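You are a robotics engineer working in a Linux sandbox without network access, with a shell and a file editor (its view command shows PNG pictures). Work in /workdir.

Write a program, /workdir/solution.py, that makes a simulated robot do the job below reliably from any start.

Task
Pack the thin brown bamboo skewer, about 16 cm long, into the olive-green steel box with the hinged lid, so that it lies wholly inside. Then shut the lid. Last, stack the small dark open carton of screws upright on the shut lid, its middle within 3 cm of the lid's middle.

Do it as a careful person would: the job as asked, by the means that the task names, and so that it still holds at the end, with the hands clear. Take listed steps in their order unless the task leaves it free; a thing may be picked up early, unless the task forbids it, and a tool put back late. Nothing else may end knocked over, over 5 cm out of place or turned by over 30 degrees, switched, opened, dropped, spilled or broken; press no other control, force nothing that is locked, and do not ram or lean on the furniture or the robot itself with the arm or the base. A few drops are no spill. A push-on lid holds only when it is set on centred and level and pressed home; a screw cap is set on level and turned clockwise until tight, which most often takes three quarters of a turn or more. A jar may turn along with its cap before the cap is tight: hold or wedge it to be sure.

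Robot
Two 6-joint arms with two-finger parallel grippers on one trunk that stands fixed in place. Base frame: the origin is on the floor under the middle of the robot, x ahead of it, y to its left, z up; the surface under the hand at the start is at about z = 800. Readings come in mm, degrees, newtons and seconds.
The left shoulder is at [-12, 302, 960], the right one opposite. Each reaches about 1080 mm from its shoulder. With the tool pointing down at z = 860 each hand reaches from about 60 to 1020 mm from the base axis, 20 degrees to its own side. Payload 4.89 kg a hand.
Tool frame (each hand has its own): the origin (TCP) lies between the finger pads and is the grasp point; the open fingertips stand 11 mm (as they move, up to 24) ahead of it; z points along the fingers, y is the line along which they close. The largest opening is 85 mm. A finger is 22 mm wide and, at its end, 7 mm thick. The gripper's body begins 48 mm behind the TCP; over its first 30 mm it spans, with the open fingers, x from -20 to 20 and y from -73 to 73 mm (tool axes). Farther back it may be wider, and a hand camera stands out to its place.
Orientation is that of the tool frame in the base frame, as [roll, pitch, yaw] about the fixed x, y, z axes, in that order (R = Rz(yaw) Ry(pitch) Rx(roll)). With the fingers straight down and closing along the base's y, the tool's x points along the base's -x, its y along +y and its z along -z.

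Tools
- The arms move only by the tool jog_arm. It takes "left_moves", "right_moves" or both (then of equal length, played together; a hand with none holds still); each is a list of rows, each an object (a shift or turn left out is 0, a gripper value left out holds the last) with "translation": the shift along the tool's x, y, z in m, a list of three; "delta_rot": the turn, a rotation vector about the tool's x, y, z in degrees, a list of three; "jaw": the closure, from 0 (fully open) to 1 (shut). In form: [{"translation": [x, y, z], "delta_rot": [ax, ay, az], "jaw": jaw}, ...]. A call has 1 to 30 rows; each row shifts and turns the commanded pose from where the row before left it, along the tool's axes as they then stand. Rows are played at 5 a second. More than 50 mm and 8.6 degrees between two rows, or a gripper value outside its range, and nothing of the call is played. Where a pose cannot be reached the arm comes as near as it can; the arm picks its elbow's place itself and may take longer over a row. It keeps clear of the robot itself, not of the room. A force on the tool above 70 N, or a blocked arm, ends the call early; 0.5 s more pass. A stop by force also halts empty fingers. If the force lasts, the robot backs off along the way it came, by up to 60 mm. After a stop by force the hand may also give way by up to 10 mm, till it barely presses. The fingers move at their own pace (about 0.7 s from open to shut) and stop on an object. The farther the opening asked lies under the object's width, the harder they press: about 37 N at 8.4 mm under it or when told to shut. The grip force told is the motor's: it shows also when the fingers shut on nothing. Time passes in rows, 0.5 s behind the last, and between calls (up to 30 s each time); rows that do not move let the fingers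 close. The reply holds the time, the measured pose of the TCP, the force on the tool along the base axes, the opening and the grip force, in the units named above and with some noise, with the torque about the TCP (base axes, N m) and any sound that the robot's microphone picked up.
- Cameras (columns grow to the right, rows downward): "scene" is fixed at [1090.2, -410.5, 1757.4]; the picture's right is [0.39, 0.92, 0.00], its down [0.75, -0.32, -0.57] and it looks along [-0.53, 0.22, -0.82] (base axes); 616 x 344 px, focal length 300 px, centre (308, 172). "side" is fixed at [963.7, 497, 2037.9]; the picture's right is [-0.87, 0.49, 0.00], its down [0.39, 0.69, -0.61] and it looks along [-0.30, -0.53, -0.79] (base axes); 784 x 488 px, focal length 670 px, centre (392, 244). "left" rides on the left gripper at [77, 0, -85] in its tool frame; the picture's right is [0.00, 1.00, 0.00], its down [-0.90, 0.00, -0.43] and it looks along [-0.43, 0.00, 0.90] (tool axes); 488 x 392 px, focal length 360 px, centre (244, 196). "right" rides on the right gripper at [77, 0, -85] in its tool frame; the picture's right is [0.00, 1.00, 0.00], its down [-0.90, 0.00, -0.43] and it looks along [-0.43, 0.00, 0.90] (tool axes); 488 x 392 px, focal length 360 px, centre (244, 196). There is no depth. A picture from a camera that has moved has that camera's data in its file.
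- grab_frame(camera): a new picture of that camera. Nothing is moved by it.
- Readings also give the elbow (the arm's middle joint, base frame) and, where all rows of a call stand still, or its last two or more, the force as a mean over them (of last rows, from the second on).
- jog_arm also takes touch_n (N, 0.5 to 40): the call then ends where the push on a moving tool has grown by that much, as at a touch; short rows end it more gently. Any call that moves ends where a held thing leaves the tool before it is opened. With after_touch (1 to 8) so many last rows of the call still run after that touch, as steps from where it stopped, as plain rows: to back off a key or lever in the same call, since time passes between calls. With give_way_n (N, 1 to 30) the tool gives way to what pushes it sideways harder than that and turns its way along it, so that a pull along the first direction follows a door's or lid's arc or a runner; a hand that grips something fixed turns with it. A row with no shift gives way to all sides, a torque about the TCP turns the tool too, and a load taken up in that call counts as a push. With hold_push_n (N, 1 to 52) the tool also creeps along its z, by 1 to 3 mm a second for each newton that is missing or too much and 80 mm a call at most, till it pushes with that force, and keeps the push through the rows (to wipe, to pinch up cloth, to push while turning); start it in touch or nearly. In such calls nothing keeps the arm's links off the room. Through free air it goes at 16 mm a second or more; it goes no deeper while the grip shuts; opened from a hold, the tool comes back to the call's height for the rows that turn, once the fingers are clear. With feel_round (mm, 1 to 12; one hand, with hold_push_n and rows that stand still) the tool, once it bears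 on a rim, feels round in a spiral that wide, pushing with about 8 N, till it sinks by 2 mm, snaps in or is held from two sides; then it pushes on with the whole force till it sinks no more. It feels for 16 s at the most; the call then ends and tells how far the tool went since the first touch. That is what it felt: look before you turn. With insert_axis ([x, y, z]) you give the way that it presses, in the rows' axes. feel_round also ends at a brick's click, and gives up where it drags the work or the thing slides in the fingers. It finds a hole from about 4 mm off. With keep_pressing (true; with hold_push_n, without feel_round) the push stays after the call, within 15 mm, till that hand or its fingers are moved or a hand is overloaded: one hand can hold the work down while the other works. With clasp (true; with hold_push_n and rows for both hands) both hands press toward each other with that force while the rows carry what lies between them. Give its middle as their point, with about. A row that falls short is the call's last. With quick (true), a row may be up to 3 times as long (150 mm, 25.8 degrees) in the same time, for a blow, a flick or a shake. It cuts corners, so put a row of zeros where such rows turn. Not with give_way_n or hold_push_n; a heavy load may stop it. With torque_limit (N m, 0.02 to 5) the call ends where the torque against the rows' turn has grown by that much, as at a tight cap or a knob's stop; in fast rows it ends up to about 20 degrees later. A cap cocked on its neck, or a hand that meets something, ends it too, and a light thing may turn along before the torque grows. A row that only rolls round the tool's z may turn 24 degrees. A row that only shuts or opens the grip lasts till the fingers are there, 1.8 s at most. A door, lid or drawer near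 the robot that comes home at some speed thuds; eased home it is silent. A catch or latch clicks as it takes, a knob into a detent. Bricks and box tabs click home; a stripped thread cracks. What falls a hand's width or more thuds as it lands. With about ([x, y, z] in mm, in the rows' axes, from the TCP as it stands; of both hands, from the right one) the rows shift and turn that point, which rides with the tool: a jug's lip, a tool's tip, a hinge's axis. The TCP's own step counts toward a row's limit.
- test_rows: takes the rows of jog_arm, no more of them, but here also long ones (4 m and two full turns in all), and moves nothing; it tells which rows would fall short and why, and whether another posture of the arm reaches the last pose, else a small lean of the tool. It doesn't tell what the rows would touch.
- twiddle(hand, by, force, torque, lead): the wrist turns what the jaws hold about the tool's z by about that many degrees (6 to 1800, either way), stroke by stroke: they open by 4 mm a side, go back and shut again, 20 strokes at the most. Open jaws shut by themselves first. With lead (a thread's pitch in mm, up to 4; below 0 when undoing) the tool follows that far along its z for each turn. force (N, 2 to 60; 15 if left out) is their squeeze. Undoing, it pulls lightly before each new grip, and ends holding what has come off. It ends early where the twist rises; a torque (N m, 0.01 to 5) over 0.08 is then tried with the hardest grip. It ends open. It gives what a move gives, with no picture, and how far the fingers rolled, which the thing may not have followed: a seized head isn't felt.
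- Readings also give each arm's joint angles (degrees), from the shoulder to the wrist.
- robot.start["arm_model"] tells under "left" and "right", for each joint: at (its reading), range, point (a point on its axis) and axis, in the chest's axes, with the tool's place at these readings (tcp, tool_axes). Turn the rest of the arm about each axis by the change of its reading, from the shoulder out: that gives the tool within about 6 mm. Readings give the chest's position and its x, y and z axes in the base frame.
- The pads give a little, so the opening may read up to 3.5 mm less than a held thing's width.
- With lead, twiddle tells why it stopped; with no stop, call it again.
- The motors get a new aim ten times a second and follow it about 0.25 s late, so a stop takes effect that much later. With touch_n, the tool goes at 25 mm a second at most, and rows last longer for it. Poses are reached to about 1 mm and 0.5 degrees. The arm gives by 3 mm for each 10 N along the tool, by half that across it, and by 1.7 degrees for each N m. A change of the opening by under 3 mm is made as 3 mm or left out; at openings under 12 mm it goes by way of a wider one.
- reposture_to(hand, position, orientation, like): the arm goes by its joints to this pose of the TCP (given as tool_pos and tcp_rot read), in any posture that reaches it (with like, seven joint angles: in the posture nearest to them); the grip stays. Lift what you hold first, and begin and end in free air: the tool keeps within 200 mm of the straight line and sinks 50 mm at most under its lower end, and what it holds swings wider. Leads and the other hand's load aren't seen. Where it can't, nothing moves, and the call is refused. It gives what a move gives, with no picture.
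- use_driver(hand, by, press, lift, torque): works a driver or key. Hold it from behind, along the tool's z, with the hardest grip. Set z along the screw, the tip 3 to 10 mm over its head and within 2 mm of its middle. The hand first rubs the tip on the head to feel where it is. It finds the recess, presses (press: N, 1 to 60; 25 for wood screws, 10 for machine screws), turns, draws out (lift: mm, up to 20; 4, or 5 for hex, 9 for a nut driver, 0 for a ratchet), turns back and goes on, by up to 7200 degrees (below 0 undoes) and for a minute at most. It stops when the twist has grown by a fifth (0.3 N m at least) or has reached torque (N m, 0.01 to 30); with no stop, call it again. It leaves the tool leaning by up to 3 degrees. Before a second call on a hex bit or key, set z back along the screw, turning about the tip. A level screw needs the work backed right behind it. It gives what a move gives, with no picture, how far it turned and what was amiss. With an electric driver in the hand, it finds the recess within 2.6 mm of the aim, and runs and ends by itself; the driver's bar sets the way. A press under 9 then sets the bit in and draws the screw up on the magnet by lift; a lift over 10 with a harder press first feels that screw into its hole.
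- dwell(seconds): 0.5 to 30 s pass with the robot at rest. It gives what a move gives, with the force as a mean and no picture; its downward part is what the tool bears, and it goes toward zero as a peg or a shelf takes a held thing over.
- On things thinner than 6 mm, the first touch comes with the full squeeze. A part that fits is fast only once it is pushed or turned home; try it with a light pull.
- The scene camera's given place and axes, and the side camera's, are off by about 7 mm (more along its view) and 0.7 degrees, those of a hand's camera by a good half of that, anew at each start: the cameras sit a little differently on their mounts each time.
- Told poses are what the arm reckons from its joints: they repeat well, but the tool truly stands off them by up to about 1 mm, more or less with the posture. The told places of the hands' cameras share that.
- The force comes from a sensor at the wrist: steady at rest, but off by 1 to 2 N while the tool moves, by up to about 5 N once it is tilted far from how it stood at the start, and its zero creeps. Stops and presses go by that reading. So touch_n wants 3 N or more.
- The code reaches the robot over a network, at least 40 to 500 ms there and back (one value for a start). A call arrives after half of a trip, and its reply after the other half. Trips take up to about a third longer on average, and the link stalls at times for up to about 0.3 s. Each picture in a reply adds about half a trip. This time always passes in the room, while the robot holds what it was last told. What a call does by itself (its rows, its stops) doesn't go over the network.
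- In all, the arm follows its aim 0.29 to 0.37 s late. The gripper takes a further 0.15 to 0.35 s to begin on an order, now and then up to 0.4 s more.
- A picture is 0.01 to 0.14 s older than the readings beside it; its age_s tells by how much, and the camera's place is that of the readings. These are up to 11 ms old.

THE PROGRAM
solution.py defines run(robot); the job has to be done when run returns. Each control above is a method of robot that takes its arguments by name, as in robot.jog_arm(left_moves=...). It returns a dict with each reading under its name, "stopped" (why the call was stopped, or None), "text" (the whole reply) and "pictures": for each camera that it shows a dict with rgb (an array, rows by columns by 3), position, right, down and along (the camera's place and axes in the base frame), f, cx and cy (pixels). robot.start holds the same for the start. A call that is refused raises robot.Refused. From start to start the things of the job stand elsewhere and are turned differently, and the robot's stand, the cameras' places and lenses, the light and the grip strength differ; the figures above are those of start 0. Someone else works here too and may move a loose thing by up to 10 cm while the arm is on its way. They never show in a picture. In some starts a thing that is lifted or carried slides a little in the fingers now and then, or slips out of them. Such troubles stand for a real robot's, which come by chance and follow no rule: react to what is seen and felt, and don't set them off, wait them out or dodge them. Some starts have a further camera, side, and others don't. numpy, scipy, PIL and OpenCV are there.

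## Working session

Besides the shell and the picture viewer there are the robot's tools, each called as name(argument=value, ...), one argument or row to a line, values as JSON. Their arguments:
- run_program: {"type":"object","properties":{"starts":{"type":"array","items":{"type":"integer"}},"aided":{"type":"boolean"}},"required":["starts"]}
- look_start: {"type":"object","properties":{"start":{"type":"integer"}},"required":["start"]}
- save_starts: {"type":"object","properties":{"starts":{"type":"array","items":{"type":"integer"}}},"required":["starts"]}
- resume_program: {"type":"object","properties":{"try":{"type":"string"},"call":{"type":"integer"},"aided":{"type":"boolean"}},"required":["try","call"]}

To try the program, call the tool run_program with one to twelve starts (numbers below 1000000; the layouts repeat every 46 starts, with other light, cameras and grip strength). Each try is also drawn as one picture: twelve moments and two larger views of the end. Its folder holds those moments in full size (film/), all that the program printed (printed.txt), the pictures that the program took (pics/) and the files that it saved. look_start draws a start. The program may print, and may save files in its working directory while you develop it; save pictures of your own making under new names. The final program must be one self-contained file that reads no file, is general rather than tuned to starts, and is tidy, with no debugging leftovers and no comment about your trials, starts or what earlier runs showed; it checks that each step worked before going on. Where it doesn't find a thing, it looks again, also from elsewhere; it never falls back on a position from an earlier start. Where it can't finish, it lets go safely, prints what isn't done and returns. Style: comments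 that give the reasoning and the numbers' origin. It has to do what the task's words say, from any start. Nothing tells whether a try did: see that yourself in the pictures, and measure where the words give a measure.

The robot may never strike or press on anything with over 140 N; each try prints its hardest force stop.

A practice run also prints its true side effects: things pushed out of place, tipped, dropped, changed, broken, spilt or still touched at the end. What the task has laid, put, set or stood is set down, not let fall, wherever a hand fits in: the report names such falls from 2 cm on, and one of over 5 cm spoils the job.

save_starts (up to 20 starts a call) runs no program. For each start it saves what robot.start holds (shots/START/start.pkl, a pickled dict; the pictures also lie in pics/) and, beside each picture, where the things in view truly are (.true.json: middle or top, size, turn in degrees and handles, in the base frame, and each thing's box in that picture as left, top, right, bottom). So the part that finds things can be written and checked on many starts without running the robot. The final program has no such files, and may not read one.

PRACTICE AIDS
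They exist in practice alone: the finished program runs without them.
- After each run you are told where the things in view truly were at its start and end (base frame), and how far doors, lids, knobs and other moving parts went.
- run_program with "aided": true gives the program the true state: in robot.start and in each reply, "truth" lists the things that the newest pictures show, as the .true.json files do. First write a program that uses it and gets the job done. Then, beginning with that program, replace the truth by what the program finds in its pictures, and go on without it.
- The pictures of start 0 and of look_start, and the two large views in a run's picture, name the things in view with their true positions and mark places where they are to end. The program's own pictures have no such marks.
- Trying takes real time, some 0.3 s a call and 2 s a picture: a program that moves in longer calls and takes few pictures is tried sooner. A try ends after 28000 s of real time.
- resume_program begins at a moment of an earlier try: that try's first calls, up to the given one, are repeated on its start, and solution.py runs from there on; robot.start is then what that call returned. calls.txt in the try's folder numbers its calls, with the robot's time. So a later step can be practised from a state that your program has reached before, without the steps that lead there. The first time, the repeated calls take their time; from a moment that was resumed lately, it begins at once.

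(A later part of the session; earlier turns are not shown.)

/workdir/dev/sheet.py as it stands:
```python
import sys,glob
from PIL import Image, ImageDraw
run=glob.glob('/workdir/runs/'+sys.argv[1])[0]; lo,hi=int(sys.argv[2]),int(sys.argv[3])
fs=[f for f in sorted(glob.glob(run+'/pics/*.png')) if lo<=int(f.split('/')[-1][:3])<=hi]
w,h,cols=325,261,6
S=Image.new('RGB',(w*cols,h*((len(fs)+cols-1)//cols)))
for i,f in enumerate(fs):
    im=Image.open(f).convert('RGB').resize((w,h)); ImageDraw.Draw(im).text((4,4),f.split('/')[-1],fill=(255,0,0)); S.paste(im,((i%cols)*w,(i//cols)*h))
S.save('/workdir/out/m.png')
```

View /workdir/out/m.png

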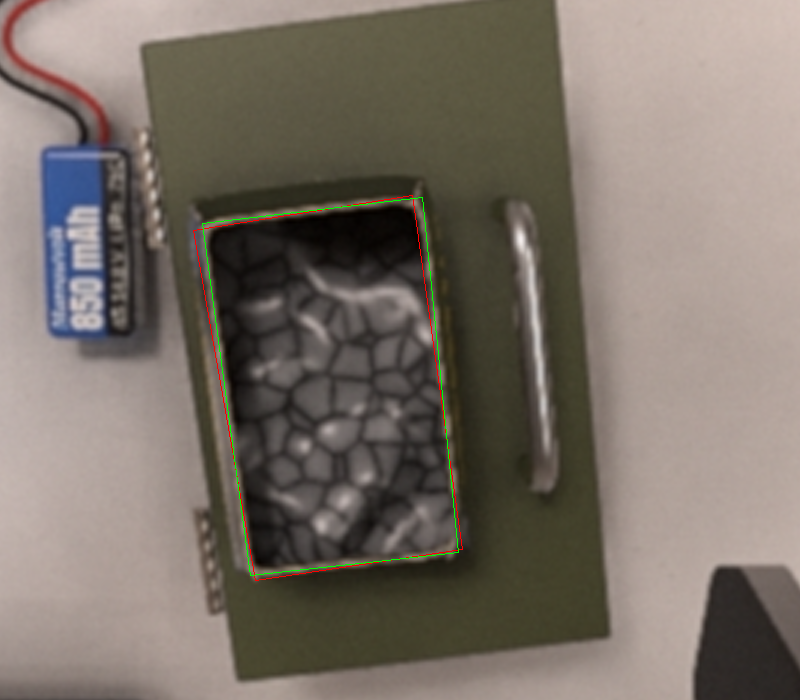

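run_program(
  starts=[55200,55247,55294,55341,55388,55435,55482,55576,55623,55717,55764,55811],
)

```text
start 55200: the program ran to its end; ended at 212 s after 98 calls; force stops 0; side effects: none; picture: runs/049_start55200/film.png
truly, at the start (base frame, mm): long bamboo skewer middle [946.0, -134.0, 802.0], turned -51.0 degrees; steel battery box middle [526.0, -63.0, 842.0], turned 159.0 degrees; battery box lid middle [496.0, -141.0, 949.0], turned to 105.0 degrees (shut 0.0, open 105.0); box of wood screws middle [487.0, -240.0, 826.0], turned -90.0 degrees; clockwise spare propeller middle [540.0, -560.0, 803.0], turned -78.0 degrees; flight battery middle [640.0, -560.0, 814.0], turned -90.0 degrees; anticlockwise spare propeller middle [480.0, -560.0, 803.0], turned -96.0 degrees; flight battery middle [740.0, -560.0, 814.0], turned -90.0 degrees
truly, at the end (base frame, mm): long bamboo skewer middle [526.0, -61.0, 806.0], turned 160.0 degrees; steel battery box middle [527.0, -61.0, 842.0], turned 159.0 degrees; battery box lid middle [528.0, -59.0, 890.0], turned to -0.0 degrees (shut 0.0, open 105.0); box of wood screws middle [519.0, -76.0, 917.0], turned -21.0 degrees; anticlockwise spare propeller middle [480.0, -560.0, 803.0], turned -96.0 degrees
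truly, parts that move: battery box lid turns from 0 (shut) to 105 (open) degrees: 105 at the start, -0 to 105 on the way, -0 at the end; front left motor turns from 0 (shut) to 360 (open) degrees: -0 at the start, -0 to -0 on the way, -0 at the end; rear left motor turns from 0 (shut) to 360 (open) degrees: 0 at the start, 0 to 0 on the way, 0 at the end; flight camera turns from 0 (shut) to 50 (open) degrees: 17 at the start, 17 to 17 on the way, 17 at the end
Setback: what the hand held has slipped out.
Setback: what the hand held has slipped out.
Done: the skewer is packed, the lid shut and the carton stacked on it.

start 55247: the program ran to its end; ended at 162 s after 67 calls; force stops 0; side effects: none; picture: runs/049_start55247/film.png
truly, at the start (base frame, mm): long bamboo skewer middle [896.0, -134.0, 802.0], turned -51.0 degrees; steel battery box middle [466.0, 106.0, 842.0], turned 122.0 degrees; battery box lid middle [396.0, 62.0, 949.0], turned to 105.0 degrees (shut 0.0, open 105.0); box of wood screws middle [508.0, -159.0, 826.0], turned -90.0 degrees
truly, at the end (base frame, mm): long bamboo skewer middle [464.0, 103.0, 806.0], turned -60.0 degrees; steel battery box middle [464.0, 107.0, 842.0], turned 122.0 degrees; battery box lid middle [466.0, 108.0, 890.0], turned to -0.0 degrees (shut 0.0, open 105.0); box of wood screws middle [447.0, 97.0, 917.0], turned 122.0 degrees; anticlockwise spare propeller middle [430.0, -560.0, 803.0], turned -96.0 degrees; clockwise spare propeller middle [490.0, -560.0, 803.0], turned -78.0 degrees; marker pen middle [430.0, 760.0, 809.0], turned -80.0 degrees
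truly, parts that move: battery box lid turns from 0 (shut) to 105 (open) degrees: 105 at the start, -0 to 105 on the way, -0 at the end; front left motor turns from 0 (shut) to 360 (open) degrees: -0 at the start, -0 to -0 on the way, -0 at the end; pitch stick turns from -26 (shut) to 26 (open) degrees: 0 at the start, 0 to 0 on the way, 0 at the end; flight camera turns from 0 (shut) to 50 (open) degrees: 17 at the start, 17 to 17 on the way, 17 at the end; throttle stick turns from -26 (shut) to 26 (open) degrees: -26 at the start, -26 to -26 on the way, -26 at the end
Done: the skewer is packed, the lid shut and the carton stacked on it.

start 55294: the program ran to its end; ended at 154 s after 64 calls; force stops 0; side effects: none; picture: runs/049_start55294/film.png
truly, at the start (base frame, mm): long bamboo skewer middle [896.0, -134.0, 802.0], turned -51.0 degrees; steel battery box middle [445.0, 48.0, 842.0], turned 103.0 degrees; battery box lid middle [364.0, 29.0, 949.0], turned to 105.0 degrees (shut 0.0, open 105.0); box of wood screws middle [434.0, -147.0, 826.0], turned -90.0 degrees; flight battery middle [685.0, 200.0, 814.0], turned -90.0 degrees; red lead of the blue battery middle [696.0, 124.0, 804.0]; black lead of the blue battery middle [706.0, 125.0, 803.0]; arming switch middle [679.0, 420.0, 840.0], slid to 0.0 (shut 0.0, open 10.0); pitch stick middle [723.0, 417.0, 851.0], turned to 0.0 degrees (shut -26.0, open 26.0); blue battery plug middle [685.0, 71.0, 804.0], turned 0.0 degrees; flight camera middle [868.0, 207.0, 842.0], turned to 17.0 degrees (shut 0.0, open 50.0); radio power switch middle [727.0, 465.0, 840.0], slid to 0.0 (shut 0.0, open 10.0)
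truly, at the end (base frame, mm): long bamboo skewer middle [444.0, 50.0, 806.0], turned -77.0 degrees; steel battery box middle [445.0, 50.0, 842.0], turned 104.0 degrees; battery box lid middle [448.0, 50.0, 890.0], turned to -0.0 degrees (shut 0.0, open 105.0); box of wood screws middle [426.0, 46.0, 917.0], turned 104.0 degrees; anticlockwise spare propeller middle [430.0, -560.0, 803.0], turned -96.0 degrees; clockwise spare propeller middle [490.0, -560.0, 803.0], turned -78.0 degrees; marker pen middle [430.0, 760.0, 809.0], turned -80.0 degrees
truly, parts that move: battery box lid turns from 0 (shut) to 105 (open) degrees: 105 at the start, -0 to 105 on the way, -0 at the end; arming switch slides from 0 (shut) to 10 (open) mm: 0 at the start, 0 to 0 on the way, 0 at the end; pitch stick turns from -26 (shut) to 26 (open) degrees: 0 at the start, 0 to 0 on the way, 0 at the end; flight camera turns from 0 (shut) to 50 (open) degrees: 17 at the start, 17 to 17 on the way, 17 at the end; radio power switch slides from 0 (shut) to 10 (open) mm: 0 at the start, 0 to 0 on the way, 0 at the end; front left motor turns from 0 (shut) to 360 (open) degrees: -0 at the start, -0 to -0 on the way, -0 at the end
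Done: the skewer is packed, the lid shut and the carton stacked on it.

start 55341: the program ran to its end; ended at 217 s after 89 calls; force stops 0; side effects: none; picture: runs/049_start55341/film.png
truly, at the start (base frame, mm): long bamboo skewer middle [946.0, -34.0, 802.0], turned -51.0 degrees; steel battery box middle [550.0, 212.0, 842.0], turned 6.0 degrees; battery box lid middle [542.0, 295.0, 949.0], turned to 105.0 degrees (shut 0.0, open 105.0); box of wood screws middle [494.0, -94.0, 826.0], turned -90.0 degrees; anticlockwise spare propeller middle [480.0, -460.0, 803.0], turned -96.0 degrees; clockwise spare propeller middle [540.0, -460.0, 803.0], turned -78.0 degrees; flight battery middle [735.0, 300.0, 814.0], turned -90.0 degrees
truly, at the end (base frame, mm): long bamboo skewer middle [548.0, 215.0, 806.0], turned -176.0 degrees; steel battery box middle [550.0, 213.0, 842.0], turned 6.0 degrees; battery box lid middle [550.0, 210.0, 890.0], turned to -0.0 degrees (shut 0.0, open 105.0); box of wood screws middle [548.0, 230.0, 917.0], turned 6.0 degrees
truly, parts that move: battery box lid turns from 0 (shut) to 105 (open) degrees: 105 at the start, -0 to 105 on the way, -0 at the end; front left motor turns from 0 (shut) to 360 (open) degrees: -0 at the start, -0 to -0 on the way, -0 at the end; rear left motor turns from 0 (shut) to 360 (open) degrees: 0 at the start, 0 to 0 on the way, 0 at the end; tape lock slides from 0 (shut) to 5 (open) mm: 0 at the start, 0 to 0 on the way, 0 at the end; flight camera turns from 0 (shut) to 50 (open) degrees: 17 at the start, 17 to 17 on the way, 17 at the end; quadcopter battery connector turns from -10 (shut) to 60 (open) degrees: -0 at the start, -0 to -0 on the way, -0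 at the end
Done: the skewer is packed, the lid shut and the carton stacked on it.

start 55388: the program ran to its end; ended at 137 s after 63 calls; force stops 0; side effects: none; picture: runs/049_start55388/film.png
truly, at the start (base frame, mm): long bamboo skewer middle [896.0, -34.0, 802.0], turned -51.0 degrees; steel battery box middle [527.0, 446.0, 842.0], turned 93.0 degrees; battery box lid middle [444.0, 442.0, 949.0], turned to 105.0 degrees (shut 0.0, open 105.0); box of wood screws middle [530.0, -146.0, 826.0], turned -90.0 degrees
truly, at the end (base frame, mm): long bamboo skewer middle [528.0, 446.0, 806.0], turned -88.0 degrees; steel battery box middle [529.0, 445.0, 842.0], turned 93.0 degrees; battery box lid middle [531.0, 445.0, 890.0], turned to -0.0 degrees (shut 0.0, open 105.0); box of wood screws middle [511.0, 445.0, 917.0], turned 92.0 degrees
truly, parts that move: battery box lid turns from 0 (shut) to 105 (open) degrees: 105 at the start, 0 to 105 on the way, -0 at the end; arming switch slides from 0 (shut) to 10 (open) mm: 0 at the start, 0 to 0 on the way, 0 at the end; pitch stick turns from -26 (shut) to 26 (open) degrees: 0 at the start, 0 to 0 on the way, 0 at the end; beeper switch slides from 0 (shut) to 10 (open) mm: 0 at the start, 0 to 0 on the way, 0 at the end; radio power switch slides from 0 (shut) to 10 (open) mm: 0 at the start, 0 to 0 on the way, 0 at the end; throttle stick turns from -26 (shut) to 26 (open) degrees: -26 at the start, -26 to -26 on the way, -26 at the end; front left motor turns from 0 (shut) to 360 (open) degrees: -0 at the start, -0 to -0 on the way, -0 at the end; rear left motor turns from 0 (shut) to 360 (open) degrees: 0 at the start, 0 to 0 on the way, 0 at the end
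Done: the skewer is packed, the lid shut and the carton stacked on it.

start 55435: the program ran to its end; ended at 134 s after 64 calls; force stops 0; side effects: none; picture: runs/049_start55435/film.png
truly, at the start (base frame, mm): long bamboo skewer middle [846.0, -34.0, 802.0], turned -51.0 degrees; steel battery box middle [472.0, 473.0, 842.0], turned -88.0 degrees; battery box lid middle [555.0, 476.0, 949.0], turned to 105.0 degrees (shut 0.0, open 105.0); box of wood screws middle [415.0, -244.0, 826.0], turned -90.0 degrees
truly, at the end (base frame, mm): long bamboo skewer middle [472.0, 473.0, 806.0], turned 92.0 degrees; steel battery box middle [471.0, 473.0, 842.0], turned -88.0 degrees; battery box lid middle [469.0, 473.0, 890.0], turned to -0.0 degrees (shut 0.0, open 105.0); box of wood screws middle [489.0, 473.0, 917.0], turned -88.0 degrees; purple battery plug middle [540.0, -589.0, 804.0], turned 0.0 degrees; beeper switch middle [629.0, 610.0, 840.0], slid to 0.0 (shut 0.0, open 10.0)
truly, parts that move: battery box lid turns from 0 (shut) to 105 (open) degrees: 105 at the start, -0 to 105 on the way, -0 at the end; arming switch slides from 0 (shut) to 10 (open) mm: 0 at the start, 0 to 0 on the way, 0 at the end; beeper switch slides from 0 (shut) to 10 (open) mm: 0 at the start, 0 to 0 on the way, 0 at the end; front left motor turns from 0 (shut) to 360 (open) degrees: -0 at the start, -0 to -0 on the way, -0 at the end; tape lock slides from 0 (shut) to 5 (open) mm: 0 at the start, 0 to 0 on the way, 0 at the end; rear left motor turns from 0 (shut) to 360 (open) degrees: 0 at the start, 0 to 0 on the way, 0 at the end; flight camera turns from 0 (shut) to 50 (open) degrees: 17 at the start, 17 to 17 on the way,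 17 at the end; pitch stick turns from -26 (shut) to 26 (open) degrees: 0 at the start, 0 to 0 on the way, 0 at the end
Done: the skewer is packed, the lid shut and the carton stacked on it.

start 55482: the program ran to its end; ended at 243 s after 104 calls; force stops 0; side effects: none; picture: runs/049_start55482/film.png
truly, at the start (base frame, mm): long bamboo skewer middle [946.0, -84.0, 802.0], turned -51.0 degrees; steel battery box middle [561.0, 180.0, 842.0], turned -100.0 degrees; battery box lid middle [643.0, 166.0, 949.0], turned to 105.0 degrees (shut 0.0, open 105.0); box of wood screws middle [584.0, -231.0, 826.0], turned -90.0 degrees; anticlockwise spare propeller middle [480.0, -510.0, 803.0], turned -96.0 degrees; clockwise spare propeller middle [540.0, -510.0, 803.0], turned -78.0 degrees
truly, at the end (base frame, mm): long bamboo skewer middle [560.0, 178.0, 806.0], turned 81.0 degrees; steel battery box middle [560.0, 179.0, 842.0], turned -99.0 degrees; battery box lid middle [558.0, 179.0, 890.0], turned to -0.0 degrees (shut 0.0, open 105.0); box of wood screws middle [578.0, 177.0, 917.0], turned -99.0 degrees; anticlockwise spare propeller middle [480.0, -510.0, 803.0], turned -96.0 degrees
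truly, parts that move: battery box lid turns from 0 (shut) to 105 (open) degrees: 105 at the start, -0 to 105 on the way, -0 at the end; arming switch slides from 0 (shut) to 10 (open) mm: 0 at the start, 0 to 0 on the way, 0 at the end; front left motor turns from 0 (shut) to 360 (open) degrees: -0 at the start, -0 to -0 on the way, -0 at the end; rear left motor turns from 0 (shut) to 360 (open) degrees: 0 at the start, 0 to 0 on the way, 0 at the end; flight camera turns from 0 (shut) to 50 (open) degrees: 17 at the start, 17 to 17 on the way, 17 at the end; pitch stick turns from -26 (shut) to 26 (open) degrees: 0 at the start, 0 to 0 on the way, 0 at the end; quadcopter battery connector turns from -10 (shut) to 60 (open) degrees: -0 at the start, -0 to -0 on the way, -0 at the end; front right motor turns from 0 (shut) to 360 (open) degrees: -0 at the start, -0 to -0 on the way, -0 at the end
Setback: the fingers missed the skewer.
Done: the skewer is packed, the lid shut and the carton stacked on it.

start 55576: the program ran to its end; ended at 131 s after 65 calls; force stops 0; side effects: none; picture: runs/049_start55576/film.png
truly, at the start (base frame, mm): long bamboo skewer middle [846.0, -134.0, 802.0], turned -51.0 degrees; steel battery box middle [489.0, -66.0, 842.0], turned 163.0 degrees; battery box lid middle [464.0, -145.0, 949.0], turned to 105.0 degrees (shut 0.0, open 105.0); box of wood screws middle [560.0, -280.0, 826.0], turned -90.0 degrees; flight battery middle [635.0, 200.0, 814.0], turned -90.0 degrees
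truly, at the end (base frame, mm): long bamboo skewer middle [487.0, -61.0, 806.0], turned -16.0 degrees; steel battery box middle [489.0, -63.0, 842.0], turned 163.0 degrees; battery box lid middle [490.0, -61.0, 890.0], turned to -0.0 degrees (shut 0.0, open 105.0); box of wood screws middle [483.0, -80.0, 917.0], turned 161.0 degrees; anticlockwise spare propeller middle [380.0, -560.0, 803.0], turned -96.0 degrees; clockwise spare propeller middle [440.0, -560.0, 803.0], turned -78.0 degrees; flight battery middle [540.0, -560.0, 814.0], turned -90.0 degrees; marker pen middle [380.0, 760.0, 809.0], turned -80.0 degrees; stubby screwdriver middle [510.0, 720.0, 816.0], turned -110.0 degrees
truly, parts that move: battery box lid turns from 0 (shut) to 105 (open) degrees: 105 at the start, -0 to 105 on the way, -0 at the end; front left motor turns from 0 (shut) to 360 (open) degrees: -0 at the start, -0 to -0 on the way, -0 at the end; flight camera turns from 0 (shut) to 50 (open) degrees: 17 at the start, 17 to 17 on the way, 17 at the end; charger go key slides from 0 (shut) to 2 (open) mm: -0 at the start, -0 to -0 on the way, -0 at the end; charger end key slides from 0 (shut) to 2 (open) mm: -0 at the start, -0 to -0 on the way, -0 at the end; charger mode dial turns from 0 (shut) to 120 (open) degrees: 120 at the start, 120 to 120 on the way, 120 at the end; thrust stand switch slides from 0 (shut) to 10 (open) mm: 0 at the start, 0 to 0 on the way, 0 at the end
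Done: the skewer is packed, the lid shut and the carton stacked on it.

start 55623: the program ran to its end; ended at 138 s after 63 calls; force stops 0; side effects: none; picture: runs/049_start55623/film.png
truly, at the start (base frame, mm): long bamboo skewer middle [896.0, -134.0, 802.0], turned -51.0 degrees; steel battery box middle [548.0, -85.0, 842.0], turned 31.0 degrees; battery box lid middle [505.0, -14.0, 949.0], turned to 105.0 degrees (shut 0.0, open 105.0); box of wood screws middle [435.0, -291.0, 826.0], turned -90.0 degrees
truly, at the end (base frame, mm): long bamboo skewer middle [547.0, -86.0, 806.0], turned 32.0 degrees; steel battery box middle [548.0, -86.0, 842.0], turned 31.0 degrees; battery box lid middle [549.0, -88.0, 890.0], turned to -0.0 degrees (shut 0.0, open 105.0); box of wood screws middle [539.0, -71.0, 917.0], turned -149.0 degrees; anticlockwise spare propeller middle [430.0, -560.0, 803.0], turned -96.0 degrees; clockwise spare propeller middle [490.0, -560.0, 803.0], turned -78.0 degrees; marker pen middle [430.0, 760.0, 809.0], turned -80.0 degrees
truly, parts that move: battery box lid turns from 0 (shut) to 105 (open) degrees: 105 at the start, -0 to 105 on the way, -0 at the end; front left motor turns from 0 (shut) to 360 (open) degrees: -0 at the start, -0 to -0 on the way, -0 at the end; rear left motor turns from 0 (shut) to 360 (open) degrees: 0 at the start, 0 to 0 on the way, 0 at the end; flight camera turns from 0 (shut) to 50 (open) degrees: 17 at the start, 17 to 17 on the way, 17 at the end
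Done: the skewer is packed, the lid shut and the carton stacked on it.

start 55717: the program ran to its end; ended at 127 s after 64 calls; force stops 0; side effects: none; picture: runs/049_start55717/film.png
truly, at the start (base frame, mm): long bamboo skewer middle [896.0, -34.0, 802.0], turned -51.0 degrees; steel battery box middle [517.0, -33.0, 842.0], turned 30.0 degrees; battery box lid middle [475.0, 39.0, 949.0], turned to 105.0 degrees (shut 0.0, open 105.0); box of wood screws middle [421.0, -277.0, 826.0], turned -90.0 degrees
truly, at the end (base frame, mm): long bamboo skewer middle [517.0, -35.0, 806.0], turned 30.0 degrees; steel battery box middle [517.0, -34.0, 842.0], turned 30.0 degrees; battery box lid middle [518.0, -36.0, 890.0], turned to -0.0 degrees (shut 0.0, open 105.0); box of wood screws middle [510.0, -19.0, 917.0], turned -150.0 degrees
truly, parts that move: battery box lid turns from 0 (shut) to 105 (open) degrees: 105 at the start, -0 to 105 on the way, -0 at the end; front left motor turns from 0 (shut) to 360 (open) degrees: -0 at the start, -0 to -0 on the way, -0 at the end; rear left motor turns from 0 (shut) to 360 (open) degrees: 0 at the start, 0 to 0 on the way, 0 at the end
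Done: the skewer is packed, the lid shut and the carton stacked on it.

start 55764: the program ran to its end; ended at 136 s after 62 calls; force stops 0; side effects: none; picture: runs/049_start55764/film.png
truly, at the start (base frame, mm): long bamboo skewer middle [846.0, -134.0, 802.0], turned -51.0 degrees; steel battery box middle [491.0, 32.0, 842.0], turned -179.0 degrees; battery box lid middle [492.0, -51.0, 949.0], turned to 105.0 degrees (shut 0.0, open 105.0); box of wood screws middle [446.0, -270.0, 826.0], turned -90.0 degrees; flight battery middle [635.0, 200.0, 814.0], turned -90.0 degrees; red lead of the blue battery middle [646.0, 124.0, 804.0]; arming switch middle [629.0, 420.0, 840.0], slid to 0.0 (shut 0.0, open 10.0); black lead of the blue battery middle [656.0, 125.0, 803.0]; pitch stick middle [673.0, 417.0, 851.0], turned to 0.0 degrees (shut -26.0, open 26.0); blue battery plug middle [635.0, 71.0, 804.0], turned 0.0 degrees
truly, at the end (base frame, mm): long bamboo skewer middle [490.0, 36.0, 806.0], turned 2.0 degrees; steel battery box middle [490.0, 35.0, 842.0], turned -179.0 degrees; battery box lid middle [490.0, 37.0, 890.0], turned to -0.0 degrees (shut 0.0, open 105.0); box of wood screws middle [493.0, 19.0, 917.0], turned -179.0 degrees; anticlockwise spare propeller middle [380.0, -560.0, 803.0], turned -96.0 degrees; clockwise spare propeller middle [440.0, -560.0, 803.0], turned -78.0 degrees; flight battery middle [540.0, -560.0, 814.0], turned -90.0 degrees; marker pen middle [380.0, 760.0, 809.0], turned -80.0 degrees; stubby screwdriver middle [510.0, 720.0, 816.0], turned -110.0 degrees
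truly, parts that move: battery box lid turns from 0 (shut) to 105 (open) degrees: 105 at the start, -0 to 105 on the way, -0 at the end; arming switch slides from 0 (shut) to 10 (open) mm: 0 at the start, 0 to 0 on the way, 0 at the end; pitch stick turns from -26 (shut) to 26 (open) degrees: 0 at the start, 0 to 0 on the way, 0 at the end; front left motor turns from 0 (shut) to 360 (open) degrees: -0 at the start, -0 to -0 on the way, -0 at the end; rear left motor turns from 0 (shut) to 360 (open) degrees: 0 at the start, 0 to 0 on the way, 0 at the end; flight camera turns from 0 (shut) to 50 (open) degrees: 17 at the start, 17 to 17 on the way, 17 at the end
Done: the skewer is packed, the lid shut and the carton stacked on it.

start 55811: the program ran to its end; ended at 160 s after 68 calls; force stops 0; side effects: none; picture: runs/049_start55811/film.png
truly, at the start (base frame, mm): long bamboo skewer middle [896.0, -84.0, 802.0], turned -51.0 degrees; steel battery box middle [507.0, 412.0, 842.0], turned -90.0 degrees; battery box lid middle [590.0, 413.0, 949.0], turned to 105.0 degrees (shut 0.0, open 105.0); box of wood screws middle [596.0, -146.0, 826.0], turned -90.0 degrees; blue battery plug middle [685.0, 122.0, 804.0], turned 0.0 degrees
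truly, at the end (base frame, mm): long bamboo skewer middle [506.0, 414.0, 806.0], turned -89.0 degrees; steel battery box middle [505.0, 413.0, 842.0], turned -89.0 degrees; battery box lid middle [503.0, 413.0, 890.0], turned to -0.0 degrees (shut 0.0, open 105.0); box of wood screws middle [521.0, 413.0, 917.0], turned -89.0 degrees; anticlockwise spare propeller middle [430.0, -510.0, 803.0], turned -96.0 degrees; clockwise spare propeller middle [490.0, -510.0, 803.0], turned -78.0 degrees
truly, parts that move: battery box lid turns from 0 (shut) to 105 (open) degrees: 105 at the start, -0 to 105 on the way, -0 at the end; arming switch slides from 0 (shut) to 10 (open) mm: 0 at the start, 0 to 0 on the way, 0 at the end; pitch stick turns from -26 (shut) to 26 (open) degrees: 0 at the start, 0 to 0 on the way, 0 at the end; beeper switch slides from 0 (shut) to 10 (open) mm: 0 at the start, 0 to 0 on the way, 0 at the end; throttle stick turns from -26 (shut) to 26 (open) degrees: -26 at the start, -26 to -26 on the way, -26 at the end; radio power switch slides from 0 (shut) to 10 (open) mm: 0 at the start, 0 to 0 on the way, 0 at the end; front left motor turns from 0 (shut) to 360 (open) degrees: -0 at the start, -0 to -0 on the way, -0 at the end; rear left motor turns from 0 (shut) to 360 (open) degrees: 0 at the start, 0 to 0 on the way, 0 at the end
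Done: the skewer is packed, the lid shut and the carton stacked on it.
```

```bash
cd /workdir && python3 dev/sheet.py 049_start55482 0 999
```

```text
(no output)
```

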